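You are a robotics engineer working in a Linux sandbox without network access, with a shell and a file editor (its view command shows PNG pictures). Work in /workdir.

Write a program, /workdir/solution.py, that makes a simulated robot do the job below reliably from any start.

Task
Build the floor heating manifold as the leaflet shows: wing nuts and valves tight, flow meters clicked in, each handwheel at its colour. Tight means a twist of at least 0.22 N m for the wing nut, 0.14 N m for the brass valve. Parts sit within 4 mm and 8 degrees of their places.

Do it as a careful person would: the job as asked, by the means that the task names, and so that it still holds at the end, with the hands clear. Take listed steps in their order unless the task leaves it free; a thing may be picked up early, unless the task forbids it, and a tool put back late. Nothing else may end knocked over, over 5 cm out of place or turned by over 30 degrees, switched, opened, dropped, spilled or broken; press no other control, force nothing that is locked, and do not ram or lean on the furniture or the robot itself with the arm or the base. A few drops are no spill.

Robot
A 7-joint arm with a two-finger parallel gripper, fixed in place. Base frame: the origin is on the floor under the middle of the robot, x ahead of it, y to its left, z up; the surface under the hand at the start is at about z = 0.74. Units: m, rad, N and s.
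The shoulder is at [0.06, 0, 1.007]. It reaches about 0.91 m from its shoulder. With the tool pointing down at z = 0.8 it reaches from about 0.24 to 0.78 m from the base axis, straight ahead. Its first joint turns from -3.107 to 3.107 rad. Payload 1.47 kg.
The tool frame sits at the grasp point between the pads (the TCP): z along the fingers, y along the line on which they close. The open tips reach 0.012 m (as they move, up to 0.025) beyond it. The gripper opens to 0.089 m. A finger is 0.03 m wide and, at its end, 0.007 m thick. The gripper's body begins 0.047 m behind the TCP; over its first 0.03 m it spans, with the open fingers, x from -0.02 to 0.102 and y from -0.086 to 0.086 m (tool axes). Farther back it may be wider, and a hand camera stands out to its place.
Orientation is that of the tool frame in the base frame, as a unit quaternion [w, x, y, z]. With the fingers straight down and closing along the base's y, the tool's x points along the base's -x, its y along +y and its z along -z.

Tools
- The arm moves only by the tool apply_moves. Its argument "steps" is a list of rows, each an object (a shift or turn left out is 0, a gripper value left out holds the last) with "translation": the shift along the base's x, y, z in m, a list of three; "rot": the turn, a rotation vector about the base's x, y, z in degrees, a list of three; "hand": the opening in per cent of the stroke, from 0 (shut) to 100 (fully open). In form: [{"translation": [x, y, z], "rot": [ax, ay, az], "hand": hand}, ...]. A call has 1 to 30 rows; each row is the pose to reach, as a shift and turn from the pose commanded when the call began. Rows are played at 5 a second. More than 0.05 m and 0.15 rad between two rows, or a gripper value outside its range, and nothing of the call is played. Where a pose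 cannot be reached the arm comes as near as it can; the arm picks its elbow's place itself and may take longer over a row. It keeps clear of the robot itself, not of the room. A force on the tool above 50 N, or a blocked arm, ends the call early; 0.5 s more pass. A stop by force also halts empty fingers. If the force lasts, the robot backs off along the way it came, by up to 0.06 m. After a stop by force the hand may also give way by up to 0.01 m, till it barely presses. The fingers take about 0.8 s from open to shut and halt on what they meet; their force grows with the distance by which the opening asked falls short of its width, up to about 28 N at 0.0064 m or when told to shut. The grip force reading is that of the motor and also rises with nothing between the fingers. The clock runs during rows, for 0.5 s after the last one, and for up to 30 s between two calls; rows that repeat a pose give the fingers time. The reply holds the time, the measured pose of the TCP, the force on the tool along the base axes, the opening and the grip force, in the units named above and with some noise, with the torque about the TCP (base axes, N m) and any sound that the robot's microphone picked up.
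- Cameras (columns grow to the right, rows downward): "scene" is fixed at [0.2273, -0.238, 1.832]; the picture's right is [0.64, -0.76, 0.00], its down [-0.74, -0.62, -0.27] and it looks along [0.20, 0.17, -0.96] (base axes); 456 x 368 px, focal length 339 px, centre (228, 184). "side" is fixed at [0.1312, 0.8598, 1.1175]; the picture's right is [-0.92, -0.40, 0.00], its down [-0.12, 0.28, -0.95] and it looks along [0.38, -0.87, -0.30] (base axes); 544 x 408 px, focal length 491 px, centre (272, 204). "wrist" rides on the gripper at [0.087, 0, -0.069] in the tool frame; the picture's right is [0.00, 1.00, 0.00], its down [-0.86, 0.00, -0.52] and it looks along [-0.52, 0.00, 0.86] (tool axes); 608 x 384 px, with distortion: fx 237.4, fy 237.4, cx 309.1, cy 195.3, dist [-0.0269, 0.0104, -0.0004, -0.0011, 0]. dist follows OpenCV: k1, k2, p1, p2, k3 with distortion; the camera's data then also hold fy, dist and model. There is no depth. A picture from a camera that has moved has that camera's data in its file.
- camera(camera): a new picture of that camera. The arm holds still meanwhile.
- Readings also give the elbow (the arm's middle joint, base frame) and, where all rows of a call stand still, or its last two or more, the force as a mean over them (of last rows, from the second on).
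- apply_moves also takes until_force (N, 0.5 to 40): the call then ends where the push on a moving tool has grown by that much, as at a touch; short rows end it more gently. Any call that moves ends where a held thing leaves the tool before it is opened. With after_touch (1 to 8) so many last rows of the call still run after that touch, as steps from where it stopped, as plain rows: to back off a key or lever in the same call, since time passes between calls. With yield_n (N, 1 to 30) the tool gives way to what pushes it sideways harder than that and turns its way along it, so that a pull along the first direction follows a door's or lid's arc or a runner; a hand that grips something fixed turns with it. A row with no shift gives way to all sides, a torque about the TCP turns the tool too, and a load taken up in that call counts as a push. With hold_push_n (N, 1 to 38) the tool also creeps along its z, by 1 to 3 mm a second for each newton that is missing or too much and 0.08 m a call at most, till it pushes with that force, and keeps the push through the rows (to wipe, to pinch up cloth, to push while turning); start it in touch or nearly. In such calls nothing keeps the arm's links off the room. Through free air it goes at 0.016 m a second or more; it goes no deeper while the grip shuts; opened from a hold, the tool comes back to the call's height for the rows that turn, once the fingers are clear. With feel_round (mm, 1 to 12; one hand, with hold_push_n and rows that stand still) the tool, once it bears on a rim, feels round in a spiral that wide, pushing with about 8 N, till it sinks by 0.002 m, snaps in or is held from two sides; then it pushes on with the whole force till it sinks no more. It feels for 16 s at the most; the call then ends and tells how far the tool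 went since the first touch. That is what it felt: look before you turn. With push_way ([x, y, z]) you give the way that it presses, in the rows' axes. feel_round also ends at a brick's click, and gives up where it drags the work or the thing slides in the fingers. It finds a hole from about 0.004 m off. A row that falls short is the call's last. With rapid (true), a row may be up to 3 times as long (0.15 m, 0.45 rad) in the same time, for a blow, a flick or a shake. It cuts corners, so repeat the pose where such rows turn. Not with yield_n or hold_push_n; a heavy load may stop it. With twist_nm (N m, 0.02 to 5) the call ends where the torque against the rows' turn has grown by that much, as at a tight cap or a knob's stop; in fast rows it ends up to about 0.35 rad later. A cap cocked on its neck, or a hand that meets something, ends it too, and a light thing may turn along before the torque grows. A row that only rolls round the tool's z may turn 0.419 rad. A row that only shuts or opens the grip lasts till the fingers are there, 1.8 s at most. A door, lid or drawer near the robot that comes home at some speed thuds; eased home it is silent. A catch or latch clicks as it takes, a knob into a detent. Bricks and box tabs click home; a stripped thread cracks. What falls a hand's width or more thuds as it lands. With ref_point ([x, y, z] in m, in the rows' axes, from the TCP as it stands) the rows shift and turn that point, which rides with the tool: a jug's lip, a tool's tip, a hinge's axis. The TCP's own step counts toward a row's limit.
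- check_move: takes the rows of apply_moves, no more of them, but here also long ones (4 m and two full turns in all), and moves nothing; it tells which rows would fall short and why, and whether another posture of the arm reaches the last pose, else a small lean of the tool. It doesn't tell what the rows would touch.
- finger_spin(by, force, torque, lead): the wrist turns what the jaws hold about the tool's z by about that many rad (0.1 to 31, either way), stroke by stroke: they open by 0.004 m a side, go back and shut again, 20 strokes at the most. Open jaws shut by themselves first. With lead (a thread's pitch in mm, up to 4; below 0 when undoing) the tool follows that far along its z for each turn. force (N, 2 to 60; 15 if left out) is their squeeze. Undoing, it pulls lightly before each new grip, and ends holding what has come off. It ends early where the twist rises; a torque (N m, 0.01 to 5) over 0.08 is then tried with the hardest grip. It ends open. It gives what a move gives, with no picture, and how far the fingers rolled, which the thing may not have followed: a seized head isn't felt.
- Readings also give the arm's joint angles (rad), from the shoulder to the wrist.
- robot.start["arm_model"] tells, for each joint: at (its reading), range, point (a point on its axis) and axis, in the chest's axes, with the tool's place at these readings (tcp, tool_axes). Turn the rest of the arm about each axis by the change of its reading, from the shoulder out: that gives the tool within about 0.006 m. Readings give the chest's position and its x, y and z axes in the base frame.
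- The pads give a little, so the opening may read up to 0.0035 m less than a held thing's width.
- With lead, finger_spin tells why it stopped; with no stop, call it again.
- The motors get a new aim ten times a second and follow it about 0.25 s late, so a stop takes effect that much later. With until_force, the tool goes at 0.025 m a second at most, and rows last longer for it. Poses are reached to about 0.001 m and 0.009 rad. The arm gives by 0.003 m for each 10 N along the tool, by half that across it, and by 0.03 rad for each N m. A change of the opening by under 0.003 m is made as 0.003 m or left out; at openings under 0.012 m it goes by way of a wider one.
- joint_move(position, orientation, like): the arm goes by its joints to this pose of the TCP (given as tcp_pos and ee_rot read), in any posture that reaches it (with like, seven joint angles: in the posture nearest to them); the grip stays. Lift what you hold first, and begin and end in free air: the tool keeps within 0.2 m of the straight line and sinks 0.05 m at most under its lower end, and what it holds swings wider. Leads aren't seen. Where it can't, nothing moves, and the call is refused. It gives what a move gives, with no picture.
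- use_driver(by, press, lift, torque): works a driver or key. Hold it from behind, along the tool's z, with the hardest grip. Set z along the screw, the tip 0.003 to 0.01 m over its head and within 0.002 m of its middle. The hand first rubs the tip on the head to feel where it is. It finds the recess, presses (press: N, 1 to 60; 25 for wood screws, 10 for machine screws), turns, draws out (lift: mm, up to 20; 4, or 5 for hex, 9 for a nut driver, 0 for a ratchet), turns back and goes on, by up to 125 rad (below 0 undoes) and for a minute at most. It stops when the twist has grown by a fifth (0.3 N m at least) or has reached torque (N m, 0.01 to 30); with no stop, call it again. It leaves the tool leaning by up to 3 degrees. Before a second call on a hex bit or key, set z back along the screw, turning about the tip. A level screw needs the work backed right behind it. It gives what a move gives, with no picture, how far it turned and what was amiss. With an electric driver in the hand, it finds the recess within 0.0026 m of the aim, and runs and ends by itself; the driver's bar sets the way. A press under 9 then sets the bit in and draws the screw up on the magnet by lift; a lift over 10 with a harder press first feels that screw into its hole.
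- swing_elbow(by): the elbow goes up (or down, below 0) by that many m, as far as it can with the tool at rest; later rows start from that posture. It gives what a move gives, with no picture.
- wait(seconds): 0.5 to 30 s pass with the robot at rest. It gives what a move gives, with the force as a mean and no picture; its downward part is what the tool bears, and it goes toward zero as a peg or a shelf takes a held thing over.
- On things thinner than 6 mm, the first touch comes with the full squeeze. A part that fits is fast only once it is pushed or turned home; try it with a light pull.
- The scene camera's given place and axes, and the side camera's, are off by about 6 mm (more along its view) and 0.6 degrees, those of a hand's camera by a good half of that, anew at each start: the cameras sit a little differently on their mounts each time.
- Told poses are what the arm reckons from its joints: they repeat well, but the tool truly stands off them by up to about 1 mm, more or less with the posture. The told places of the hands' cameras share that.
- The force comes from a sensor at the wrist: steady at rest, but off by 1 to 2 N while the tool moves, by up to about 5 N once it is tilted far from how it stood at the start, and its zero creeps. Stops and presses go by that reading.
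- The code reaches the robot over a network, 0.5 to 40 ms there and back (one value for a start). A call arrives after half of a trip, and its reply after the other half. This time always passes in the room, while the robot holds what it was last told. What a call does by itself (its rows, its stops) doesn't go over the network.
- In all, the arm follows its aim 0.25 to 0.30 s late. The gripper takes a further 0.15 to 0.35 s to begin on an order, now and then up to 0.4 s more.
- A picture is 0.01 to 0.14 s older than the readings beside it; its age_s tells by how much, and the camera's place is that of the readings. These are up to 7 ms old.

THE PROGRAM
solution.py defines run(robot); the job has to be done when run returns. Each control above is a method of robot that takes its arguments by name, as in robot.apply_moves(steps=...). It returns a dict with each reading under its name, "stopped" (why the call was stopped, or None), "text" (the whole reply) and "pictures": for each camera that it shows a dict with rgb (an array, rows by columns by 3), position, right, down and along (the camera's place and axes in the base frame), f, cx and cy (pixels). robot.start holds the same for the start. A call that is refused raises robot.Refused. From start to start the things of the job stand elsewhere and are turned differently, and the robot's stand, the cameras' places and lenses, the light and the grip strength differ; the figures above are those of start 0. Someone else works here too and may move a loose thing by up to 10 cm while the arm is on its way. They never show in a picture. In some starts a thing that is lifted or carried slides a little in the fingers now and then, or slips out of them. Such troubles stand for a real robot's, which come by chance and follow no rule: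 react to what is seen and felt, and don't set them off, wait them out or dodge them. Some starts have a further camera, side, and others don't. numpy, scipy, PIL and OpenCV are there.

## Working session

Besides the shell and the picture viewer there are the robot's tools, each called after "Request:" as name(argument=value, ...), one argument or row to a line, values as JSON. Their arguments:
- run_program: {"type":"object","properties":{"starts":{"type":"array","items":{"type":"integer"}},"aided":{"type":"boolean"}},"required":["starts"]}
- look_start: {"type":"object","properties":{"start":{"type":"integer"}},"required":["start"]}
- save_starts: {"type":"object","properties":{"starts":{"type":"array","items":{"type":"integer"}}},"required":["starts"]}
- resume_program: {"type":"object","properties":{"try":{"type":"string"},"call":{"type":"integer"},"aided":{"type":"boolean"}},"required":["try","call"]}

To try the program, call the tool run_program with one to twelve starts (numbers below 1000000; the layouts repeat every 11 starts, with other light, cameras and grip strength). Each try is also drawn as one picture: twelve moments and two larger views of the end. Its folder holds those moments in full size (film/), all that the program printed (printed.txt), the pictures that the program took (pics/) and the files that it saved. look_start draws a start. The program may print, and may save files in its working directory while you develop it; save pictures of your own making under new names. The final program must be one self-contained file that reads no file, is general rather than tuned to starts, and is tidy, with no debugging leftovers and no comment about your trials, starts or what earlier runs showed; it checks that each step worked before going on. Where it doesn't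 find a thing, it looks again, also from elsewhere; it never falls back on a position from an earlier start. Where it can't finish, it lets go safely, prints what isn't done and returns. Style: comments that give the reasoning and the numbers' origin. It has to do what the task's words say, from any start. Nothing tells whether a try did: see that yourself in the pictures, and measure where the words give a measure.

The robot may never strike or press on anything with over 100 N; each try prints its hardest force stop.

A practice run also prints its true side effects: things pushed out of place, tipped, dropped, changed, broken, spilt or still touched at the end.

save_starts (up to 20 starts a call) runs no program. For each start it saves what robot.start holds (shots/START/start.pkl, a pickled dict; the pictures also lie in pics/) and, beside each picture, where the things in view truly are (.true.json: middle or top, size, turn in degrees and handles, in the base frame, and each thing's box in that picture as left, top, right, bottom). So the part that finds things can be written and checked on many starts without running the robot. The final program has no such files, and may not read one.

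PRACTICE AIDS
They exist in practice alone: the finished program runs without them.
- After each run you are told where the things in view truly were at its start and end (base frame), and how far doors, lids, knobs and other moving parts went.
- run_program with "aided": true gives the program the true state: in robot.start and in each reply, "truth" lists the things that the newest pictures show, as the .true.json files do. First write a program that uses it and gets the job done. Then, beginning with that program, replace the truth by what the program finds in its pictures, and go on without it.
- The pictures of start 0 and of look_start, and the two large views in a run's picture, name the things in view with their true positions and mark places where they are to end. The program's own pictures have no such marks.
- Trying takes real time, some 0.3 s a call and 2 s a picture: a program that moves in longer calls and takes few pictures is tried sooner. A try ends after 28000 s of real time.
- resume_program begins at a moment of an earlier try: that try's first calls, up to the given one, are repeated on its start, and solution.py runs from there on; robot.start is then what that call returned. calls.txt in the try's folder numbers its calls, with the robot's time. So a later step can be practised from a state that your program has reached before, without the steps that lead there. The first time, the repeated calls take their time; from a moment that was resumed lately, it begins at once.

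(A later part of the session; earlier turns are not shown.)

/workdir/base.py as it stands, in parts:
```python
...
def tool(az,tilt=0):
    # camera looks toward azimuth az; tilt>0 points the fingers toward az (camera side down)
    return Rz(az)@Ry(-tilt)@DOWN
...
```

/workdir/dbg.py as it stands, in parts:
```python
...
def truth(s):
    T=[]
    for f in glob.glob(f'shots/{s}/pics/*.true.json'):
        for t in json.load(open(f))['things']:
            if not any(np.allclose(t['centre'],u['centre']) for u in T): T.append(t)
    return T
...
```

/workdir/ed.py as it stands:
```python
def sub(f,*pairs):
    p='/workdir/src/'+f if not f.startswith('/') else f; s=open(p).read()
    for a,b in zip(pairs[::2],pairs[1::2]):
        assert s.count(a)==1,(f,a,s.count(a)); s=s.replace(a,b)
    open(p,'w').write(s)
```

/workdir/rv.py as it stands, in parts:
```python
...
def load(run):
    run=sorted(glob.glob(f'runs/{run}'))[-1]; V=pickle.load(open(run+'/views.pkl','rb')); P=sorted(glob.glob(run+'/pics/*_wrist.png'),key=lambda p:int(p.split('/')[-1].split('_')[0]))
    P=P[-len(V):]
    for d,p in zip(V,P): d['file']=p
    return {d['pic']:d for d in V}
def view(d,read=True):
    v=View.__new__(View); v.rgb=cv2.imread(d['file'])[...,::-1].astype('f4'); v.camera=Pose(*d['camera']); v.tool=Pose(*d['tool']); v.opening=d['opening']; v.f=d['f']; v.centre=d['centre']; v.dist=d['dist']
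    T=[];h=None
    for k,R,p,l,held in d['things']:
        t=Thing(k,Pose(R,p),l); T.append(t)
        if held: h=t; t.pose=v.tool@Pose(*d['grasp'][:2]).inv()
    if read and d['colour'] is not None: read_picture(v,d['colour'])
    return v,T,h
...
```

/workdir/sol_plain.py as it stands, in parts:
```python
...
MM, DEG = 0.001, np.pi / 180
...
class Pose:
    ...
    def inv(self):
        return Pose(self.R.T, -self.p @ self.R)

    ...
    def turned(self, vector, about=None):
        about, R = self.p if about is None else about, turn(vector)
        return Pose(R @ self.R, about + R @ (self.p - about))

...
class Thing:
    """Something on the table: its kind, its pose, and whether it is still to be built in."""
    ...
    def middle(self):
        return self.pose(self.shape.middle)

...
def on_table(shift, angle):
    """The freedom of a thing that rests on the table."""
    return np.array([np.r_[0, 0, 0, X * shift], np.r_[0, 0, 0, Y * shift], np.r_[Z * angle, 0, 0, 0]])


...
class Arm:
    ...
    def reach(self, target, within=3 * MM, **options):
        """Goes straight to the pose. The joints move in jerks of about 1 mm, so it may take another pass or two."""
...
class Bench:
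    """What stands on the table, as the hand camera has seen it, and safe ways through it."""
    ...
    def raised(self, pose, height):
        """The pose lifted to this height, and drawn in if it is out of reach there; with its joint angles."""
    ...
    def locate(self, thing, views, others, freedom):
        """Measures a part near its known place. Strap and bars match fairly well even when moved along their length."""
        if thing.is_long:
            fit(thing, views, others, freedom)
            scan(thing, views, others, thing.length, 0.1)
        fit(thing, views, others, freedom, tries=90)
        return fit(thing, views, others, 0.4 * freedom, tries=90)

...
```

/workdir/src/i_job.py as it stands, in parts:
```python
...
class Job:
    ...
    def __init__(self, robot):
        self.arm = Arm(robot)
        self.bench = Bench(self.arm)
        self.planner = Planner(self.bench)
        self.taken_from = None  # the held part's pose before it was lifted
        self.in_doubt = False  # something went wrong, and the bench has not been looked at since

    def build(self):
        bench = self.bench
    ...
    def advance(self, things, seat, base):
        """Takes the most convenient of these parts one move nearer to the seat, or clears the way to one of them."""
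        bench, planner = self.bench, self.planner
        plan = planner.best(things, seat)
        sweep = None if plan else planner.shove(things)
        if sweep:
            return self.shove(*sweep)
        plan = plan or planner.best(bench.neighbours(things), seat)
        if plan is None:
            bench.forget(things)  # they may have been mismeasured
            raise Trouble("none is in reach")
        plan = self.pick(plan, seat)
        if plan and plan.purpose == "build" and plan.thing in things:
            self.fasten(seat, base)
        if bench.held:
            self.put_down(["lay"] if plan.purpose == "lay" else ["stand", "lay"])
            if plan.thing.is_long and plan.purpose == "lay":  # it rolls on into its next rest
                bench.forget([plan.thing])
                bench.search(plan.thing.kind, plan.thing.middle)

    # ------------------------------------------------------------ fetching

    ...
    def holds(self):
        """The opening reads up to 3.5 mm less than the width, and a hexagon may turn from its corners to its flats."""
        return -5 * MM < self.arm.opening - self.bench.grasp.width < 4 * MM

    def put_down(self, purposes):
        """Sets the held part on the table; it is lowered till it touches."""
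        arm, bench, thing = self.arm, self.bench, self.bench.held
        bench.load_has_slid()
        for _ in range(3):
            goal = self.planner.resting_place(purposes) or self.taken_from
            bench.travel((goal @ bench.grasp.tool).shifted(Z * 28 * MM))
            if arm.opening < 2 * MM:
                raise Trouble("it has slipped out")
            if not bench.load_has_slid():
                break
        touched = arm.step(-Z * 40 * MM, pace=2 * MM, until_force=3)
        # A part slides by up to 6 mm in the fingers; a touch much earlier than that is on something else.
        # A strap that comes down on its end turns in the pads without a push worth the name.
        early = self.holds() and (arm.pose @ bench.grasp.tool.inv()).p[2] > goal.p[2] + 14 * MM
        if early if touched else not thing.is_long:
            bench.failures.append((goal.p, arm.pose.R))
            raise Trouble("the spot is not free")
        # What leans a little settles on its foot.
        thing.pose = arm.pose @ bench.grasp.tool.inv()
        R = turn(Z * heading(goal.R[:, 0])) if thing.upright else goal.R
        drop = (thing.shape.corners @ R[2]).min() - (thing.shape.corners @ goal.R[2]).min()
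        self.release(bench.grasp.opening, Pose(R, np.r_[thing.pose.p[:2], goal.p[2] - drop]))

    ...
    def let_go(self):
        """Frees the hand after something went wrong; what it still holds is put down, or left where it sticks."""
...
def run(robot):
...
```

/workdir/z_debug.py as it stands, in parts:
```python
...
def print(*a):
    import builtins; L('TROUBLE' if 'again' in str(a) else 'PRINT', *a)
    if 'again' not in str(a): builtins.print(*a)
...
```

```bash
cd /workdir && cat rv.py | head -30; python3 - <<'E'
import pickle,numpy as np
T=pickle.load(open('runs/027_start137/truth.pkl','rb'))
for pic,t in T:
    if 24<=pic<=45:
        L=t['things'] if isinstance(t,dict) else t
        print(pic,[(x['name'],np.round(x['centre'],3).tolist(),x['yaw'],x['tilt']) for x in L if 'strap' in x['name'] or 'orange' in x['name']])
E
python3 ls.py 027_start137 98 128 | cut -c1-130
```

```text
from sol_plain import *
import pickle,glob,sys
from dbg import stack,draw,crop
def load(run):
    run=sorted(glob.glob(f'runs/{run}'))[-1]; V=pickle.load(open(run+'/views.pkl','rb')); P=sorted(glob.glob(run+'/pics/*_wrist.png'),key=lambda p:int(p.split('/')[-1].split('_')[0]))
    P=P[-len(V):]
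    for d,p in zip(V,P): d['file']=p
    return {d['pic']:d for d in V}
def view(d,read=True):
    v=View.__new__(View); v.rgb=cv2.imread(d['file'])[...,::-1].astype('f4'); v.camera=Pose(*d['camera']); v.tool=Pose(*d['tool']); v.opening=d['opening']; v.f=d['f']; v.centre=d['centre']; v.dist=d['dist']
    T=[];h=None
    for k,R,p,l,held in d['things']:
        t=Thing(k,Pose(R,p),l); T.append(t)
        if held: h=t; t.pose=v.tool@Pose(*d['grasp'][:2]).inv()
    if read and d['colour'] is not None: read_picture(v,d['colour'])
    return v,T,h
if __name__=='__main__':
    D=load(sys.argv[1]); ims=[]; zoom=sys.argv[2]=='z'
    for n in sys.argv[3:]:
        v,T,h=view(D[int(n)],False)
        im=draw(v,[t for t in T if t.kind not in('leaflet',)],3 if zoom else 1 if len(sys.argv)>7 else 2)
        if zoom: im=im[450:1050,612:1212]
        im=np.ascontiguousarray(im); cv2.putText(im,n+' '+D[int(n)]['who'],(5,20),0,0.7,(0,0,255),2); ims.append(im)
    c=3 if zoom or len(ims)>4 else 2
    stack([ims[i:i+c] for i in range(0,len(ims),c)])
24 [('clamp strap', [0.221, 0.485, 0.747], -42.0, 0), ('clamp strap', [0.801, -0.103, 0.747], 142.0, 0), ('orange handwheel', [0.66, -0.01, 0.751], 15.0, 0)]
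25 [('clamp strap', [0.221, 0.485, 0.747], -42.0, 0), ('clamp strap', [0.801, -0.103, 0.747], 142.0, 0), ('orange handwheel', [0.66, -0.01, 0.751], 15.0, 0)]
26 [('clamp strap', [0.659, 0.057, 0.76], -172.0, 170), ('clamp strap', [0.801, -0.103, 0.747], 142.0, 0), ('orange handwheel', [0.66, -0.01, 0.751], 15.0, 0)]
27 [('clamp strap', [0.659, 0.057, 0.76], -172.0, 170), ('clamp strap', [0.801, -0.103, 0.747], 142.0, 0), ('orange handwheel', [0.66, -0.01, 0.751], 15.0, 0)]
28 [('clamp strap', [0.659, 0.057, 0.76], -172.0, 170), ('clamp strap', [0.801, -0.103, 0.747], 142.0, 0), ('orange handwheel', [0.66, -0.01, 0.751], 15.0, 0)]
29 [('clamp strap', [0.659, 0.057, 0.76], -172.0, 170), ('clamp strap', [0.801, -0.103, 0.747], 142.0, 0), ('orange handwheel', [0.66, -0.01, 0.751], 15.0, 0)]
30 [('clamp strap', [0.659, 0.057, 0.76], -173.0, 170), ('clamp strap', [0.801, -0.103, 0.747], 142.0, 0), ('orange handwheel', [0.66, -0.01, 0.751], 15.0, 0)]
31 [('clamp strap', [0.362, 0.523, 0.816], -44.0, 180), ('clamp strap', [0.801, -0.103, 0.747], 142.0, 0), ('orange handwheel', [0.66, -0.01, 0.751], 15.0, 0)]
32 [('clamp strap', [0.362, 0.523, 0.816], -44.0, 180), ('clamp strap', [0.801, -0.103, 0.747], 142.0, 0), ('orange handwheel', [0.66, -0.01, 0.751], 15.0, 0)]
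33 [('clamp strap', [0.361, 0.523, 0.816], -44.0, 180), ('clamp strap', [0.801, -0.103, 0.747], 142.0, 0), ('orange handwheel', [0.66, -0.01, 0.751], 15.0, 0)]
34 [('clamp strap', [0.361, 0.524, 0.816], -45.0, 180), ('clamp strap', [0.801, -0.103, 0.747], 142.0, 0), ('orange handwheel', [0.66, -0.01, 0.751], 15.0, 0)]
35 [('clamp strap', [0.361, 0.524, 0.816], -45.0, 180), ('clamp strap', [0.801, -0.103, 0.747], 142.0, 0), ('orange handwheel', [0.66, -0.01, 0.751], 15.0, 0)]
36 [('clamp strap', [0.361, 0.524, 0.816], -45.0, 180), ('clamp strap', [0.801, -0.103, 0.747], 142.0, 0), ('orange handwheel', [0.66, -0.01, 0.751], 15.0, 0)]
39 [('clamp strap', [0.361, 0.524, 0.816], -45.0, 180), ('clamp strap', [0.801, -0.103, 0.747], 142.0, 0), ('orange handwheel', [0.66, -0.01, 0.751], 15.0, 0)]
40 [('clamp strap', [0.361, 0.523, 0.816], -45.0, 180), ('clamp strap', [0.801, -0.103, 0.747], 142.0, 0), ('orange handwheel', [0.66, -0.01, 0.751], 15.0, 0)]
41 [('clamp strap', [0.361, 0.523, 0.816], -45.0, 180), ('clamp strap', [0.801, -0.103, 0.747], 142.0, 0), ('orange handwheel', [0.66, -0.01, 0.751], 15.0, 0)]
42 [('clamp strap', [0.361, 0.523, 0.816], -45.0, 180), ('clamp strap', [0.801, -0.103, 0.747], 142.0, 0), ('orange handwheel', [0.66, -0.01, 0.751], 15.0, 0)]
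43 [('clamp strap', [0.362, 0.523, 0.816], -45.0, 180), ('clamp strap', [0.801, -0.103, 0.747], 142.0, 0), ('orange handwheel', [0.66, -0.01, 0.751], 15.0, 0)]
44 [('clamp strap', [0.362, 0.523, 0.816], -45.0, 180), ('clamp strap', [0.801, -0.103, 0.747], 142.0, 0), ('orange handwheel', [0.66, -0.01, 0.751], 15.0, 0)]
45 [('clamp strap', [0.362, 0.523, 0.816], -45.0, 180), ('clamp strap', [0.801, -0.103, 0.747], 142.0, 0), ('orange handwheel', [0.66, -0.01, 0.751], 15.0, 0)]
#98 t209 pick<advance<_install [-195.2 -158.4 53.8] q7 2.14 F [0.3 0.0 -1.2] Tz 0.02 o 21.9
load_has_slid False 0.55 0.59 0.51 (0.0s)
resting_place [400.0 -110.0 72.2] tilt 69 (0.4s)
load_has_slid False 0.55 0.59 0.51 (0.0s)
#102 t222 put_down<advance<_install {force: 3} [427.1 -130.6 93.1] q7 0.81 F [0.0 0.2 0.6] Tz 0.00 o 21.9 STOP
#103 t224 fingers<release<put_down [427.0 -130.5 93.1] q7 0.81 F [0.0 0.2 0.2] Tz 0.02 o 36.5
#104 t225 reach<release<put_down [461.4 -157.8 109.0] q7 0.87 F [0.1 0.1 0.5] Tz 0.03 o 36.5
#105 t227 fingers<search<advance [461.3 -157.7 109.0] q7 0.87 F [0.2 0.1 0.5] Tz 0.03 o 88.8
#108 pic 26 gaze
#110 pic 27 gaze
#112 pic 28 gaze
update missing {orange wheel: 1}; meter [347.6 83.4 37.5] tilt 0 0.83; meter [369.9 152.4 12.1] tilt 99 0.79; meter [293.8 83.7 37
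best strap [415.3 -119.1 7.0] tilt 0 cost 0.2 w 22.0 open 36.0 build (0.1s)
#113 t247 fingers<pick<advance [427.5 -119.4 177.8] q7 1.32 F [0.1 0.1 -0.2] Tz 0.00 o 35.6
#116 pic 29 confirm
confirm strap [413.9 -117.8 7.0] tilt 0 True score 0.95 seen 1.00 (0.3s)
best strap [413.9 -117.8 7.0] tilt 0 cost 0.2 w 22.0 open 36.0 build (0.1s)
#117 t251 reach<pick<advance [413.8 -117.6 60.0] q7 1.54 F [0.1 0.0 0.0] Tz 0.01 o 35.1
#118 t253 reach<pick<advance {force: 6} [413.7 -117.9 30.8] q7 1.53 F [0.1 -0.2 0.1] Tz 0.01 o 35.1
#119 t254 fingers<pick<advance [413.7 -117.9 31.0] q7 1.52 F [0.1 0.5 0.3] Tz 0.02 o 21.9
#120 pic 30 grasp_is_off
truth in tool [1.6 0.5 -12.7] tilt 170 believed 0
grasp_is_off False 0.55 (0.1s)
#121 t256 pick<advance [414.4 -117.9 56.6] q7 1.52 F [-0.1 0.0 -1.2] Tz 0.01 o 21.9
#125 t262 reach<advance [-124.5 0.1 113.6] q7 0.27 F [0.3 -0.4 -0.8] Tz 0.01 o 21.9
#126 t263 reach<advance [-125.0 0.0 112.7] q7 0.28 F [0.1 0.1 -1.3] Tz 0.02 o 21.9
#127 t266 press<engage {force: 2} [-125.2 0.2 102.7] q7 0.28 F [-0.1 -0.2 0.2] Tz 0.01 o 21.9 STOP
#128 t267 press<engage {force: 9} [-125.2 -0.1 102.7] q7 0.28 F [-0.3 -0.6 0.7] Tz 0.01 o 21.9 STOP
```

```bash
cd /workdir && cat > x21.py <<'E'
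from rv import *
import os
def test(run):
    D=load(run); o=[]
    for n,d in D.items():
        if d['who']!='confirm': continue
        v,T,h=view(d)
        c=[t for t in T if t.kind=='strap' and norm(t.middle-v.tool.p)<0.09 and t is not h]
        c=sorted(c,key=lambda t:norm(t.middle-v.tool.p))
        if not c or min(norm(t.middle-v.tool.p) for t in T)<norm(c[0].middle-v.tool.p): continue
        t=c[0]; others=[x for x in T if x is not t and x.kind!='rack']; s=[]
        for pose in t.pose, t.pose.turned(t.length*np.pi,t.middle), t.pose.turned(t.length*np.pi,t.pose(Z*2.5*MM)):
            x=Thing('strap',pose); s.append(Bench.locate(None,x,[v],others,on_table(3*MM,0.04))[0])
        o.append('%d%s%s:%.2f/%.2f/%.2f'%(n,'s' if t.middle[2]>T[0].pose.p[2]+0.04 else '','' if t.upright else 'B',*s))
        if len(o)>5: break
    print(run[4:],' '.join(o),flush=True)
if __name__=='__main__':
    from multiprocessing import Pool
    with Pool(2) as p: p.map(test,[os.path.basename(r) for r in sorted(glob.glob('runs/027*'))+sorted(glob.glob('runs/025*'))],1)
E
OMP_NUM_THREADS=1 timeout 550 python3 x21.py
```

```text
start136 20:1.19/0.89/1.03 30:1.22/0.98/1.07 32s:1.00/0.78/0.88 33:1.23/0.93/1.07 35s:1.07/0.76/0.94
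start132 24:1.15/0.92/1.02 34:1.19/0.93/1.05 36s:0.93/0.73/0.86 42:1.20/0.95/1.05 44s:0.98/0.75/0.89
start137 19:1.22/0.96/1.07 29:0.95/0.86/0.91 31s:0.88/0.78/0.93 32s:0.89/0.78/0.94 34s:0.93/0.78/0.92 35s:0.91/0.80/0.96
start125 19:1.18/0.91/1.04 21s:0.97/0.72/0.87 22:1.22/0.99/1.08 24s:1.04/0.77/0.92
start126 19:1.19/0.94/1.03 21s:0.99/0.72/0.87 22:1.18/0.96/1.06 24s:0.99/0.79/0.89
start131 19:1.18/0.93/1.06 21s:1.02/0.75/0.85 22:1.19/0.93/1.05 24s:1.04/0.76/0.92
start132 19:1.15/0.87/0.99 21s:0.95/0.73/0.87 22:1.20/0.91/1.04 24s:1.03/0.76/0.86
start133 19:1.23/0.93/1.08 21s:1.01/0.77/0.89 22:1.14/0.92/1.01 24s:1.01/0.76/0.91
start134 19:1.19/0.99/1.06 21s:1.00/0.79/0.89 22:1.20/0.94/1.06 24s:1.04/0.79/0.90
start135 189:1.24/0.95/1.08 191s:0.95/0.71/0.84 192:1.20/0.97/1.07 194s:1.01/0.78/0.91
start136 20:1.18/0.89/1.03 22s:0.97/0.72/0.88 23:1.21/0.98/1.07 25s:1.05/0.80/0.95
start137 19:1.22/0.96/1.06 21s:0.96/0.71/0.88 22:1.22/0.97/1.08 24s:1.04/0.78/0.93
start138 23:1.19/0.95/1.07 25s:0.98/0.76/0.86 26:1.17/0.92/1.24 28:1.14/0.95/1.03 30s:1.03/0.78/0.92
start139 19:1.19/0.94/1.06 21s:0.97/0.76/0.89 22:1.25/0.92/1.08 24s:1.02/0.69/0.89
start140 19:1.17/0.91/1.05 21s:0.98/0.73/0.87 22:1.17/0.91/1.02 24s:1.02/0.75/0.95
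```

```bash
cd /workdir && cat > /tmp/e1.py <<'E'
from ed import sub
sub('i_job.py',
'''        self.in_doubt = False  # something went wrong, and the bench has not been looked at since
''','''        self.in_doubt = False  # something went wrong, and the bench has not been looked at since
        self.balked = False  # the held part did not meet the table where it should
''',
'''        # A part slides by up to 6 mm in the fingers; a touch much earlier than that is on something else.
        # A strap that comes down on its end turns in the pads without a push worth the name.
        early = self.holds() and (arm.pose @ bench.grasp.tool.inv()).p[2] > goal.p[2] + 14 * MM
        if early if touched else not thing.is_long:
''','''        # A part slides by up to 6 mm in the fingers; a touch much earlier than that is on something else.
        # A strap that comes down on its end turns in the pads without a push worth the name.
        # If it goes the same way on another spot, it is the part that hangs askew, and it is let go all the same.
        early = self.holds() and (arm.pose @ bench.grasp.tool.inv()).p[2] > goal.p[2] + 14 * MM
        self.balked = not self.balked and (early if touched else not thing.is_long)
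        if self.balked:
''',
'''        try:
            if bench.held:
                self.let_go()
            arm.reach(bench.raised(arm.pose, 0.25)[0] or arm.pose)
        except (Trouble, self.arm.robot.Refused) as trouble:
            print(f"The hand is not clear: {trouble}.")
''','''        for _ in range(3):
            try:
                if bench.held:
                    self.let_go()
                return arm.reach(bench.raised(arm.pose, 0.25)[0] or arm.pose)
            except (Trouble, self.arm.robot.Refused) as trouble:
                print(f"The hand is not clear yet: {trouble}.")
''')
E
python3 /tmp/e1.py && ./mk.sh z_debug.py && python3 -c "import solution" && awk 'length>120' sol_plain.py | wc -l; rm -f log.txt; cat z_drop.py z_q1.py
```

```text
0
# ---- fault injection (practice only)
_D = {'rng': None, 'done': {}, 'armed': None}
def _drop(arm, shift):
    L('INJECT', _S['job'].bench.held.kind, _D['armed'], _b(arm.pose.p))
    o = 100 * (arm.opening + 4 * MM) / STROKE
    rows = [{'translation': (shift * k / 4).tolist(), 'hand': o} for k in (1, 2, 3, 4, 4)]
    arm.read(arm.robot.apply_moves(steps=rows)); arm.fingers(0); _D['armed'] = None
    if arm.opening < 2 * MM: raise Trouble('injected')
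_pick0 = Job.pick
def _pick(s, plan, seat):
    p = _pick0(s, plan, seat); _D['armed'] = None
    if _D['rng'] is None: _D['rng'] = np.random.default_rng(int(abs(s.bench.mount.p[0]) * 1e7) + _SEED)
    if p:
        k = family(p.thing.kind); n = _D['done'].get(k, 0); r = _D['rng']
        if n < _QUOTA[k] and r.random() < 0.7:
            _D['done'][k] = n + 1; _D['armed'] = ('rise', r.uniform(0.3, 1)) if r.random() < 0.45 else ('swing', r.uniform(0.1, 1.1))
    return p
Job.pick = _pick
_swing0, _reach0 = Arm.swing, Arm.reach
def _reach(s, target, *a, **k):
    if _D['armed'] and _D['armed'][0] == 'rise' and _sys._getframe(1).f_code.co_name == 'travel' and _S['job'].bench.held:
        _reach0(s, s.pose.shifted((target.p - s.pose.p) * _D['armed'][1] * 0.8)); _drop(s, (target.p - s.pose.p) * 0.8)
    return _reach0(s, target, *a, **k)
def _swing(s, path):
    if _D['armed'] and _D['armed'][0] == 'swing' and _S['job'].bench.held:
        f = min(1, _D['armed'][1]); at = lambda f: path[0] + (path[-1] - path[0]) * min(1, max(0.01, f))
        whole = norm(s.kinematics.forward(path[-1])[0].p - s.pose.p) + 1e-3; d = 0.04 / whole
        _swing0(s, np.linspace(path[0], at(f - d), 5)); sh = s.kinematics.forward(at(f + d))[0].p - s.pose.p
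        _drop(s, sh * min(1, 0.1 / (norm(sh) + 1e-9)))
    return _swing0(s, path)
Arm.reach, Arm.swing = _reach, _swing
_wrap(Bench, 'find_perched', lambda s, a, r: '%s -> %s' % (a[0], a[0] not in s.missing() and _th(s.things[-1]) + ' %.2f' % s.things[-1].score))
_SEED = 1; _QUOTA = {'bar': 4, 'strap': 3, 'nut': 0, 'meter': 0, 'valve': 0, 'wheel': 0}
_install0 = Job.install
def _install(s, kind, *a):
    if kind == 'nut': raise Hopeless('end of test')
    return _install0(s, kind, *a)
Job.install = _install
```

Request:
run_program(
  starts=[141,142,143,144,145,146,147,148,149,150,151],
)

```text
start 141: the program ran to its end; ended at 1662 s after 1020 calls; force stops 2, the hardest at 50 N; side effects: none; picture: runs/028_start141/film.png
truly, at the start (base frame, m): blue return bar middle [0.097, 0.666, 0.762], turned 41.0 degrees; red supply bar middle [0.058, 0.809, 0.762], turned -119.0 degrees; clamp strap middle [0.124, 0.441, 0.747], turned 52.0 degrees; clamp strap middle [0.268, 0.3, 0.747], turned 37.0 degrees; yellow handwheel middle [0.48, 0.179, 0.751], turned -67.0 degrees; green handwheel middle [0.403, 0.322, 0.751], turned -157.0 degrees; orange handwheel middle [0.575, 0.162, 0.751], turned 102.0 degrees; purple handwheel middle [0.385, 0.258, 0.751], turned -54.0 degrees; wing nut middle [0.348, 0.204, 0.748], turned -11.0 degrees; wing nut middle [0.403, 0.175, 0.748], turned -151.0 degrees; brass valve middle [0.467, 0.31, 0.751], turned -31.0 degrees; flow meter middle [0.496, 0.551, 0.752], turned 175.0 degrees; brass valve middle [0.532, 0.316, 0.768], turned -45.0 degrees; flow meter middle [0.632, 0.421, 0.752], turned -150.0 degrees; brass valve middle [0.513, 0.264, 0.751], turned 45.0 degrees; flow meter middle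 [0.613, 0.32, 0.777], turned -45.0 degrees
truly, at the end (base frame, m): blue return bar middle [0.26, 0.473, 0.794], turned -45.0 degrees; red supply bar middle [0.336, 0.545, 0.794], turned -45.0 degrees; clamp strap middle [0.218, 0.594, 0.807], turned -45.0 degrees; clamp strap middle [0.395, 0.418, 0.807], turned -45.0 degrees; yellow handwheel middle [0.216, 0.524, 0.847], turned -30.0 degrees; green handwheel middle [0.251, 0.488, 0.847], turned -36.0 degrees; orange handwheel middle [0.287, 0.453, 0.847], turned 142.0 degrees; purple handwheel middle [0.322, 0.418, 0.847], turned -50.0 degrees; wing nut middle [0.219, 0.594, 0.825], turned -22.0 degrees; wing nut middle [0.396, 0.417, 0.825], turned -97.0 degrees; brass valve middle [0.252, 0.488, 0.829], turned 15.0 degrees; flow meter middle [0.398, 0.49, 0.839], turned -43.0 degrees; brass valve middle [0.216, 0.523, 0.829], turned 52.0 degrees; flow meter middle [0.362, 0.525, 0.839], turned -41.0 degrees; brass valve middle [0.322, 0.418, 0.829], turned -21.0 degrees; flow meter middle [0.292, 0.596, 0.839], turned -15.0 degrees
The manifold is complete.
end t=1662 calls 1017 cpu 102

start 142: the program ran to its end; ended at 1459 s after 953 calls; force stops 0; side effects: none; picture: runs/028_start142/film.png
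truly, at the start (base frame, m): blue return bar middle [0.17, 0.548, 0.762], turned -143.0 degrees; red supply bar middle [0.061, 0.702, 0.762], turned 22.0 degrees; clamp strap middle [0.169, 0.343, 0.747], turned -153.0 degrees; clamp strap middle [0.303, 0.174, 0.747], turned 15.0 degrees; yellow handwheel middle [0.498, 0.046, 0.751], turned -119.0 degrees; green handwheel middle [0.434, 0.221, 0.751], turned -141.0 degrees; orange handwheel middle [0.591, -0.045, 0.751], turned -119.0 degrees; purple handwheel middle [0.516, 0.158, 0.751], turned -35.0 degrees; wing nut middle [0.474, 0.109, 0.748], turned -38.0 degrees; wing nut middle [0.406, 0.081, 0.748], turned -27.0 degrees; brass valve middle [0.525, 0.245, 0.768], turned -43.0 degrees; flow meter middle [0.561, 0.403, 0.752], turned -88.0 degrees; brass valve middle [0.564, 0.208, 0.768], turned -43.0 degrees; flow meter middle [0.655, 0.265, 0.752], turned 7.0 degrees; brass valve middle [0.603, 0.171, 0.768], turned -43.0 degrees; flow meter middle [0.762, 0.253, 0.752], turned 109.0 degrees
truly, at the end (base frame, m): blue return bar middle [0.296, 0.366, 0.794], turned -45.0 degrees; red supply bar middle [0.371, 0.438, 0.794], turned -45.0 degrees; clamp strap middle [0.255, 0.487, 0.807], turned 135.0 degrees; clamp strap middle [0.432, 0.311, 0.807], turned -45.0 degrees; yellow handwheel middle [0.252, 0.417, 0.847], turned -55.0 degrees; green handwheel middle [0.288, 0.381, 0.847], turned -46.0 degrees; orange handwheel middle [0.323, 0.346, 0.847], turned -56.0 degrees; purple handwheel middle [0.359, 0.311, 0.847], turned 6.0 degrees; wing nut middle [0.431, 0.311, 0.825], turned -43.0 degrees; wing nut middle [0.255, 0.488, 0.825], turned -58.0 degrees; brass valve middle [0.288, 0.381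, 0.829], turned 115.0 degrees; flow meter middle [0.327, 0.489, 0.839], turned -26.0 degrees; brass valve middle [0.323, 0.346, 0.829], turned 114.0 degrees; flow meter middle [0.362, 0.453, 0.839], turned -76.0 degrees; brass valve middle [0.253, 0.417, 0.829], turned 135.0 degrees; flow meter middle [0.433, 0.383, 0.839], turned -44.0 degrees
The manifold is complete.
end t=1459 calls 949 cpu 100

start 143: the program ran to its end; ended at 1519 s after 949 calls; force stops 0; side effects: none; picture: runs/028_start143/film.png
truly, at the start (base frame, m): blue return bar middle [0.506, 0.29, 0.762], turned 3.0 degrees; red supply bar middle [0.475, 0.394, 0.762], turned -7.0 degrees; clamp strap middle [0.284, 0.1, 0.747], turned -15.0 degrees; clamp strap middle [0.265, -0.299, 0.747], turned -165.0 degrees; yellow handwheel middle [0.432, -0.374, 0.751], turned -159.0 degrees; green handwheel middle [0.344, -0.171, 0.751], turned -70.0 degrees; orange handwheel middle [0.364, -0.453, 0.751], turned -133.0 degrees; purple handwheel middle [0.418, -0.239, 0.751], turned 17.0 degrees; wing nut middle [0.331, -0.078, 0.748], turned -165.0 degrees; wing nut middle [0.347, -0.299, 0.748], turned -7.0 degrees; brass valve middle [0.462, -0.194, 0.751], turned 147.0 degrees; flow meter middle [0.641, -0.147, 0.752], turned -41.0 degrees; brass valve middle [0.5, -0.257, 0.768], turned -90.0 degrees; flow meter middle [0.56, -0.257, 0.777], turned -90.0 degrees; brass valve middle [0.5, -0.311, 0.768], turned -90.0 degrees; flow meter middle [0.74, -0.225, 0.752], turned -7.0 degrees
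truly, at the end (base frame, m): blue return bar middle [0.418, 0.047, 0.794], turned -90.0 degrees; red supply bar middle [0.522, 0.048, 0.794], turned -90.0 degrees; clamp strap middle [0.475, -0.085, 0.807], turned -90.0 degrees; clamp strap middle [0.475, 0.166, 0.807], turned -90.0 degrees; yellow handwheel middle [0.423, 0.115, 0.847], turned -101.0 degrees; green handwheel middle [0.423, 0.065, 0.847], turned -33.0 degrees; orange handwheel middle [0.423, 0.015, 0.847], turned -72.0 degrees; purple handwheel middle [0.423, -0.036, 0.847], turned 40.0 degrees; wing nut middle [0.475, -0.085, 0.825], turned 77.0 degrees; wing nut middle [0.475, 0.165, 0.825], turned -82.0 degrees; brass valve middle [0.423, -0.036, 0.829], turned 110.0 degrees; flow meter middle [0.527, 0.015, 0.839], turned 98.0 degrees; brass valve middle [0.423, 0.114, 0.829], turned 70.0 degrees; flow meter middle [0.527, 0.115, 0.839], turned -38.0 degrees; brass valve middle [0.423, 0.064, 0.829], turned 70.0 degrees; flow meter middle [0.527, -0.035, 0.839], turned 52.0 degrees
The manifold is complete.
end t=1519 calls 944 cpu 98

start 144: the program ran to its end; ended at 101 s after 42 calls; force stops 0; side effects: hm supply is still touched; picture: runs/028_start144/film.png
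truly, at the start (base frame, m): blue return bar middle [0.17, 0.593, 0.762], turned 51.0 degrees; red supply bar middle [0.031, 0.766, 0.762], turned -143.0 degrees; clamp strap middle [0.125, 0.365, 0.747], turned 82.0 degrees; clamp strap middle [0.287, 0.224, 0.747], turned 27.0 degrees; yellow handwheel middle [0.447, 0.09, 0.751], turned 125.0 degrees; green handwheel middle [0.374, 0.234, 0.751], turned -154.0 degrees; orange handwheel middle [0.556, 0.116, 0.751], turned 76.0 degrees; purple handwheel middle [0.409, 0.147, 0.751], turned -20.0 degrees; wing nut middle [0.357, 0.098, 0.748], turned -109.0 degrees; wing nut middle [0.398, 0.056, 0.748], turned 141.0 degrees; brass valve middle [0.42, 0.275, 0.751], turned 103.0 degrees; flow meter middle [0.499, 0.472, 0.752], turned 4.0 degrees; brass valve middle [0.532, 0.245, 0.768], turned -45.0 degrees; flow meter middle [0.663, 0.317, 0.752], turned -12.0 degrees; brass valve middle [0.571, 0.207, 0.768], turned -45.0 degrees; flow meter middle [0.613, 0.25, 0.777], turned -45.0 degrees
truly, at the end (base frame, m): blue return bar middle [0.17, 0.593, 0.762], turned 51.0 degrees; red supply bar middle [0.032, 0.76, 0.924], turned -143.0 degrees; clamp strap middle [0.125, 0.365, 0.747], turned 82.0 degrees; clamp strap middle [0.287, 0.224, 0.747], turned 27.0 degrees; yellow handwheel middle [0.447, 0.09, 0.751], turned 125.0 degrees; green handwheel middle [0.374, 0.234, 0.751], turned -154.0 degrees; orange handwheel middle [0.556, 0.116, 0.751], turned 76.0 degrees; purple handwheel middle [0.409, 0.147, 0.751], turned -20.0 degrees; wing nut middle [0.357, 0.098, 0.748], turned -109.0 degrees; wing nut middle [0.398, 0.056, 0.748], turned 141.0 degrees; brass valve middle [0.42, 0.275, 0.751],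 turned 103.0 degrees; flow meter middle [0.499, 0.472, 0.752], turned 4.0 degrees; brass valve middle [0.532, 0.245, 0.768], turned -45.0 degrees; flow meter middle [0.663, 0.317, 0.752], turned -12.0 degrees; brass valve middle [0.571, 0.207, 0.768], turned -45.0 degrees; flow meter middle [0.613, 0.25, 0.777], turned -45.0 degrees
Giving up: a red bar could not be built in.
The hand is not clear yet: there is no clear way.
The hand is not clear yet: there is no clear way.
The hand is not clear yet: there is no clear way.
Not built in: 1 x red bar, 1 x blue bar, 2 x strap, 1 x yellow wheel, 1 x green wheel, 1 x orange wheel, 1 x purple wheel, 4 x meter, 4 x valve, 2 x nut.
end t=101 calls 42 cpu 74

start 145: the program ran to its end; ended at 1741 s after 1089 calls; force stops 1, the hardest at 50 N; side effects: none; picture: runs/028_start145/film.png
truly, at the start (base frame, m): blue return bar middle [0.212, 0.673, 0.762], turned 45.0 degrees; red supply bar middle [0.044, 0.735, 0.762], turned 36.0 degrees; clamp strap middle [0.173, 0.357, 0.747], turned 48.0 degrees; clamp strap middle [0.331, 0.252, 0.747], turned -154.0 degrees; yellow handwheel middle [0.573, 0.092, 0.751], turned -65.0 degrees; green handwheel middle [0.474, 0.232, 0.751], turned -43.0 degrees; orange handwheel middle [0.665, 0.063, 0.751], turned 60.0 degrees; purple handwheel middle [0.46, 0.112, 0.751], turned 22.0 degrees; wing nut middle [0.437, 0.177, 0.748], turned -156.0 degrees; wing nut middle [0.518, 0.057, 0.748], turned 55.0 degrees; brass valve middle [0.471, 0.266, 0.754], turned 93.0 degrees; flow meter middle [0.544, 0.491, 0.752], turned 106.0 degrees; brass valve middle [0.603, 0.245, 0.768], turned -45.0 degrees; flow meter middle [0.658, 0.343, 0.752], turned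 -46.0 degrees; brass valve middle [0.602, 0.173, 0.751], turned 28.0 degrees; flow meter middle [0.711, 0.272, 0.759], turned 44.0 degrees
truly, at the end (base frame, m): blue return bar middle [0.332, 0.402, 0.794], turned -45.0 degrees; red supply bar middle [0.406, 0.474, 0.794], turned -45.0 degrees; clamp strap middle [0.291, 0.524, 0.807], turned -45.0 degrees; clamp strap middle [0.467, 0.346, 0.807], turned 135.0 degrees; yellow handwheel middle [0.288, 0.453, 0.847], turned -18.0 degrees; green handwheel middle [0.324, 0.417, 0.847], turned 5.0 degrees; orange handwheel middle [0.358, 0.382, 0.847], turned 106.0 degrees; purple handwheel middle [0.394, 0.346, 0.847], turned 64.0 degrees; wing nut middle [0.467, 0.346, 0.825], turned -110.0 degrees; wing nut middle [0.29, 0.523, 0.825], turned -20.0 degrees; brass valve middle [0.394, 0.346, 0.829], turned -124.0 degrees; flow meter middle [0.397, 0.49, 0.839], turned -24.0 degrees; brass valve middle [0.288, 0.453, 0.829], turned 21.0 degrees; flow meter middle [0.433, 0.455, 0.839], turned -67.0 degrees; brass valve middle [0.323, 0.417, 0.829], turned -53.0 degrees; flow meter middle [0.362, 0.525, 0.839], turned -35.0 degrees
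The manifold is complete.
end t=1741 calls 1084 cpu 122

start 146: the program ran to its end; ended at 1693 s after 1021 calls; force stops 2, the hardest at 50 N; side effects: none; picture: runs/028_start146/film.png
truly, at the start (base frame, m): blue return bar middle [0.176, 0.527, 0.762], turned 35.0 degrees; red supply bar middle [0.157, 0.682, 0.762], turned 42.0 degrees; clamp strap middle [0.191, 0.331, 0.747], turned 58.0 degrees; clamp strap middle [0.308, 0.187, 0.747], turned 75.0 degrees; yellow handwheel middle [0.618, 0.046, 0.751], turned -69.0 degrees; green handwheel middle [0.48, 0.132, 0.751], turned -33.0 degrees; orange handwheel middle [0.715, -0.011, 0.751], turned 133.0 degrees; purple handwheel middle [0.529, 0.054, 0.751], turned 16.0 degrees; wing nut middle [0.422, 0.086, 0.748], turned 147.0 degrees; wing nut middle [0.484, -0.003, 0.748], turned -179.0 degrees; brass valve middle [0.545, 0.171, 0.751], turned -142.0 degrees; flow meter middle [0.583, 0.283, 0.752], turned 162.0 degrees; brass valve middle [0.603, 0.175, 0.768], turned -45.0 degrees; flow meter middle [0.742, 0.275, 0.752], turned 150.0 degrees; brass valve middle [0.641, 0.136, 0.768], turned -45.0 degrees; flow meter middle [0.684, 0.179, 0.777], turned -45.0 degrees
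truly, at the end (base frame, m): blue return bar middle [0.332, 0.33, 0.794], turned -45.0 degrees; red supply bar middle [0.406, 0.404, 0.794], turned -45.0 degrees; clamp strap middle [0.467, 0.277, 0.807], turned -45.0 degrees; clamp strap middle [0.29, 0.451, 0.807], turned 135.0 degrees; yellow handwheel middle [0.289, 0.381, 0.847], turned -3.0 degrees; green handwheel middle [0.324, 0.345, 0.847], turned 7.0 degrees; orange handwheel middle [0.36, 0.31, 0.847], turned 178.0 degrees; purple handwheel middle [0.395, 0.275, 0.847], turned 41.0 degrees; wing nut middle [0.29, 0.453, 0.825], turned -45.0 degrees; wing nut middle [0.467, 0.276, 0.825], turned -69.0 degrees; brass valve middle [0.359, 0.31, 0.829], turned -5.0 degrees; flow meter middle [0.468, 0.348, 0.839], turned -29.0 degrees; brass valve middle [0.289, 0.381, 0.829], turned 98.0 degrees; flow meter middle [0.398, 0.419, 0.839], turned -44.0 degrees; brass valve middle [0.324, 0.346, 0.829], turned -125.0 degrees; flow meter middle [0.362, 0.455, 0.839], turned 2.0 degrees
The manifold is complete.
end t=1693 calls 1020 cpu 176

start 147: the program ran to its end; ended at 1633 s after 983 calls; force stops 1, the hardest at 50 N; side effects: none; picture: runs/028_start147/film.png
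truly, at the start (base frame, m): blue return bar middle [0.261, 0.505, 0.762], turned 38.0 degrees; red supply bar middle [0.185, 0.618, 0.762], turned -125.0 degrees; clamp strap middle [0.186, 0.295, 0.747], turned 53.0 degrees; clamp strap middle [0.321, 0.159, 0.747], turned -118.0 degrees; yellow handwheel middle [0.55, 0.024, 0.751], turned -50.0 degrees; green handwheel middle [0.493, 0.14, 0.751], turned 89.0 degrees; orange handwheel middle [0.58, -0.072, 0.751], turned 15.0 degrees; purple handwheel middle [0.532, 0.078, 0.751], turned -47.0 degrees; wing nut middle [0.485, 0.036, 0.748], turned 59.0 degrees; wing nut middle [0.529, -0.035, 0.748], turned 76.0 degrees; brass valve middle [0.573, 0.154, 0.751], turned 47.0 degrees; flow meter middle [0.619, 0.361, 0.752], turned 153.0 degrees; brass valve middle [0.636, 0.09, 0.751], turned -154.0 degrees; flow meter middle [0.681, 0.182, 0.777], turned -45.0 degrees; brass valve middle [0.664, 0.048, 0.751], turned 2.0 degrees; flow meter middle [0.719, 0.144, 0.777], turned -45.0 degrees
truly, at the end (base frame, m): blue return bar middle [0.367, 0.295, 0.794], turned -45.0 degrees; red supply bar middle [0.443, 0.367, 0.794], turned -45.0 degrees; clamp strap middle [0.503, 0.241, 0.807], turned -45.0 degrees; clamp strap middle [0.326, 0.418, 0.807], turned -45.0 degrees; yellow handwheel middle [0.323, 0.347, 0.847], turned -6.0 degrees; green handwheel middle [0.358, 0.311, 0.847], turned -92.0 degrees; orange handwheel middle [0.394, 0.276, 0.847], turned 66.0 degrees; purple handwheel middle [0.43, 0.24, 0.847], turned -18.0 degrees; wing nut middle [0.502, 0.24, 0.825], turned -57.0 degrees; wing nut middle [0.325, 0.417, 0.825], turned -164.0 degrees; brass valve middle [0.323, 0.346, 0.829],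 turned -99.0 degrees; flow meter middle [0.47, 0.347, 0.839], turned -55.0 degrees; brass valve middle [0.429, 0.24, 0.829], turned 3.0 degrees; flow meter middle [0.399, 0.418, 0.839], turned -15.0 degrees; brass valve middle [0.394, 0.276, 0.829], turned -38.0 degrees; flow meter middle [0.434, 0.382, 0.839], turned -16.0 degrees
The manifold is complete.
end t=1633 calls 980 cpu 153

start 148: the program ran to its end; ended at 1600 s after 978 calls; force stops 0; side effects: none; picture: runs/028_start148/film.png
truly, at the start (base frame, m): blue return bar middle [0.285, 0.652, 0.762], turned 44.0 degrees; red supply bar middle [0.275, 0.801, 0.762], turned -126.0 degrees; clamp strap middle [0.221, 0.485, 0.747], turned -42.0 degrees; clamp strap middle [0.436, 0.224, 0.747], turned 39.0 degrees; yellow handwheel middle [0.586, 0.118, 0.751], turned -39.0 degrees; green handwheel middle [0.572, 0.191, 0.751], turned 149.0 degrees; orange handwheel middle [0.66, -0.01, 0.751], turned 15.0 degrees; purple handwheel middle [0.627, 0.16, 0.751], turned -150.0 degrees; wing nut middle [0.538, 0.138, 0.748], turned 34.0 degrees; wing nut middle [0.536, 0.049, 0.748], turned 88.0 degrees; brass valve middle [0.606, 0.237, 0.751], turned 44.0 degrees; flow meter middle [0.667, 0.364, 0.752], turned -175.0 degrees; brass valve middle [0.674, 0.245, 0.768], turned -45.0 degrees; flow meter middle [0.716, 0.288, 0.777], turned -45.0 degrees; brass valve middle [0.698, 0.137, 0.751], turned 51.0 degrees; flow meter middle [0.754, 0.25, 0.777], turned -45.0 degrees
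truly, at the end (base frame, m): blue return bar middle [0.404, 0.4, 0.794], turned -45.0 degrees; red supply bar middle [0.478, 0.473, 0.794], turned -45.0 degrees; clamp strap middle [0.538, 0.346, 0.807], turned -45.0 degrees; clamp strap middle [0.361, 0.523, 0.807], turned 135.0 degrees; yellow handwheel middle [0.36, 0.451, 0.847], turned -1.0 degrees; green handwheel middle [0.395, 0.416, 0.847], turned 164.0 degrees; orange handwheel middle [0.431, 0.38, 0.847], turned 69.0 degrees; purple handwheel middle [0.466, 0.345, 0.847], turned -113.0 degrees; wing nut middle [0.537, 0.346, 0.825], turned -105.0 degrees; wing nut middle [0.361, 0.523, 0.825], turned -60.0 degrees; brass valve middle [0.431, 0.38, 0.829], turned -111.0 degrees; flow meter middle [0.54, 0.418, 0.839], turned -47.0 degrees; brass valve middle [0.36, 0.451, 0.829], turned 92.0 degrees; flow meter middle [0.434, 0.524, 0.839], turned -16.0 degrees; brass valve middle [0.395, 0.416, 0.829], turned -133.0 degrees; flow meter middle [0.469, 0.489, 0.839], turned 85.0 degrees
The manifold is complete.
end t=1600 calls 976 cpu 118

start 149: the program ran to its end; ended at 1775 s after 1088 calls; force stops 2, the hardest at 50 N; side effects: none; picture: runs/028_start149/film.png
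truly, at the start (base frame, m): blue return bar middle [0.229, 0.619, 0.762], turned 44.0 degrees; red supply bar middle [0.083, 0.652, 0.762], turned 44.0 degrees; clamp strap middle [0.163, 0.371, 0.747], turned -157.0 degrees; clamp strap middle [0.338, 0.21, 0.747], turned -143.0 degrees; yellow handwheel middle [0.516, -0.012, 0.751], turned 92.0 degrees; green handwheel middle [0.438, 0.141, 0.751], turned -75.0 degrees; orange handwheel middle [0.558, 0.068, 0.751], turned -142.0 degrees; purple handwheel middle [0.532, 0.156, 0.751], turned -59.0 degrees; wing nut middle [0.333, 0.108, 0.748], turned -170.0 degrees; wing nut middle [0.464, 0.065, 0.748], turned 91.0 degrees; brass valve middle [0.497, 0.194, 0.751], turned 135.0 degrees; flow meter middle [0.555, 0.417, 0.752], turned -113.0 degrees; brass valve middle [0.603, 0.175, 0.768], turned -45.0 degrees; flow meter middle [0.646, 0.217, 0.777], turned -45.0 degrees; brass valve middle [0.602, 0.106, 0.751], turned 171.0 degrees; flow meter middle [0.646, 0.301, 0.752], turned -124.0 degrees
truly, at the end (base frame, m): blue return bar middle [0.332, 0.331, 0.794], turned -45.0 degrees; red supply bar middle [0.406, 0.403, 0.794], turned -45.0 degrees; clamp strap middle [0.29, 0.453, 0.807], turned 135.0 degrees; clamp strap middle [0.467, 0.276, 0.807], turned -45.0 degrees; yellow handwheel middle [0.288, 0.382, 0.847], turned 153.0 degrees; green handwheel middle [0.323, 0.347, 0.847], turned 27.0 degrees; orange handwheel middle [0.359, 0.312, 0.847], turned -98.0 degrees; purple handwheel middle [0.394, 0.276, 0.847], turned -36.0 degrees; wing nut middle [0.467, 0.276, 0.825], turned -44.0 degrees; wing nut middle [0.29, 0.453, 0.825], turned -28.0 degrees; brass valve middle [0.323, 0.347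, 0.829], turned -58.0 degrees; flow meter middle [0.398, 0.419, 0.839], turned -27.0 degrees; brass valve middle [0.288, 0.382, 0.829], turned -7.0 degrees; flow meter middle [0.362, 0.454, 0.839], turned 3.0 degrees; brass valve middle [0.358, 0.311, 0.829], turned -5.0 degrees; flow meter middle [0.433, 0.384, 0.839], turned -16.0 degrees
The manifold is complete.
end t=1775 calls 1085 cpu 139

start 150: the program ran to its end; ended at 1629 s after 1037 calls; force stops 1, the hardest at 50 N; side effects: none; picture: runs/028_start150/film.png
truly, at the start (base frame, m): blue return bar middle [0.135, 0.572, 0.762], turned 45.0 degrees; red supply bar middle [0.056, 0.636, 0.762], turned -133.0 degrees; clamp strap middle [0.114, 0.342, 0.747], turned -144.0 degrees; clamp strap middle [0.328, 0.218, 0.747], turned -129.0 degrees; yellow handwheel middle [0.511, 0.065, 0.751], turned -164.0 degrees; green handwheel middle [0.441, 0.219, 0.751], turned -6.0 degrees; orange handwheel middle [0.564, -0.038, 0.751], turned -5.0 degrees; purple handwheel middle [0.425, 0.145, 0.751], turned 88.0 degrees; wing nut middle [0.413, 0.061, 0.748], turned -145.0 degrees; wing nut middle [0.517, 0.001, 0.748], turned -130.0 degrees; brass valve middle [0.474, 0.265, 0.752], turned -45.0 degrees; flow meter middle [0.614, 0.36, 0.752], turned -122.0 degrees; brass valve middle [0.568, 0.21, 0.768], turned -45.0 degrees; flow meter middle [0.7, 0.356, 0.752], turned -127.0 degrees; brass valve middle [0.606, 0.172, 0.768], turned -45.0 degrees; flow meter middle [0.693, 0.272, 0.752], turned -63.0 degrees
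truly, at the end (base frame, m): blue return bar middle [0.296, 0.366, 0.794], turned -45.0 degrees; red supply bar middle [0.369, 0.44, 0.794], turned -45.0 degrees; clamp strap middle [0.254, 0.488, 0.807], turned 135.0 degrees; clamp strap middle [0.431, 0.312, 0.807], turned -45.0 degrees; yellow handwheel middle [0.252, 0.416, 0.847], turned -104.0 degrees; green handwheel middle [0.288, 0.381, 0.847], turned 83.0 degrees; orange handwheel middle [0.323, 0.346, 0.847], turned 53.0 degrees; purple handwheel middle [0.359, 0.311, 0.847], turned 109.0 degrees; wing nut middle [0.255, 0.488, 0.825], turned -109.0 degrees; wing nut middle [0.431, 0.311, 0.825], turned 178.0 degrees; brass valve middle [0.358, 0.31, 0.829], turned -5.0 degrees; flow meter middle [0.361, 0.455, 0.839], turned -35.0 degrees; brass valve middle [0.252, 0.416, 0.829], turned 134.0 degrees; flow meter middle [0.325, 0.49, 0.839], turned -36.0 degrees; brass valve middle [0.288, 0.381, 0.829], turned 115.0 degrees; flow meter middle [0.431, 0.384, 0.839], turned -27.0 degrees
The manifold is complete.
end t=1629 calls 1032 cpu 118

start 151: the program ran to its end; ended at 1435 s after 733 calls; force stops 0; side effects: none; picture: runs/028_start151/film.png
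truly, at the start (base frame, m): blue return bar middle [0.167, 0.536, 0.762], turned 56.0 degrees; red supply bar middle [0.125, 0.723, 0.762], turned 54.0 degrees; clamp strap middle [0.182, 0.328, 0.747], turned -110.0 degrees; clamp strap middle [0.302, 0.2, 0.747], turned -121.0 degrees; yellow handwheel middle [0.607, 0.09, 0.751], turned 66.0 degrees; green handwheel middle [0.445, 0.169, 0.751], turned -51.0 degrees; orange handwheel middle [0.611, -0.011, 0.751], turned -11.0 degrees; purple handwheel middle [0.51, 0.083, 0.751], turned 18.0 degrees; wing nut middle [0.402, 0.134, 0.748], turned 109.0 degrees; wing nut middle [0.44, 0.041, 0.748], turned -90.0 degrees; brass valve middle [0.492, 0.223, 0.751], turned 144.0 degrees; flow meter middle [0.61, 0.312, 0.758], turned 35.0 degrees; brass valve middle [0.543, 0.165, 0.751], turned 23.0 degrees; flow meter middle [0.61, 0.252, 0.777], turned -45.0 degrees; brass valve middle [0.606, 0.172, 0.768], turned -45.0 degrees; flow meter middle [0.693, 0.286, 0.752], turned -96.0 degrees
truly, at the end (base frame, m): blue return bar middle [0.298, 0.363, 0.794], turned -45.0 degrees; red supply bar middle [0.371, 0.438, 0.794], turned -45.0 degrees; clamp strap middle [0.432, 0.311, 0.807], turned -44.0 degrees; clamp strap middle [0.255, 0.487, 0.807], turned -45.0 degrees; yellow handwheel middle [0.607, 0.09, 0.751], turned 66.0 degrees; green handwheel middle [0.445, 0.169, 0.751], turned -51.0 degrees; orange handwheel middle [0.611, -0.011, 0.751], turned -11.0 degrees; purple handwheel middle [0.51, 0.083, 0.751], turned 18.0 degrees; wing nut middle [0.216, 0.517, 0.756], turned -66.0 degrees; wing nut middle [0.255, 0.488, 0.825], turned -20.0 degrees; brass valve middle [0.492, 0.223, 0.751],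 turned 144.0 degrees; flow meter middle [0.61, 0.312, 0.758], turned 35.0 degrees; brass valve middle [0.543, 0.165, 0.751], turned 23.0 degrees; flow meter middle [0.61, 0.252, 0.777], turned -45.0 degrees; brass valve middle [0.606, 0.172, 0.768], turned -45.0 degrees; flow meter middle [0.693, 0.286, 0.752], turned -96.0 degrees
Giving up: a nut could not be built in.
Not built in: 1 x yellow wheel, 1 x green wheel, 1 x orange wheel, 1 x purple wheel, 4 x meter, 4 x valve, 1 x nut.
end t=1435 calls 733 cpu 357
```

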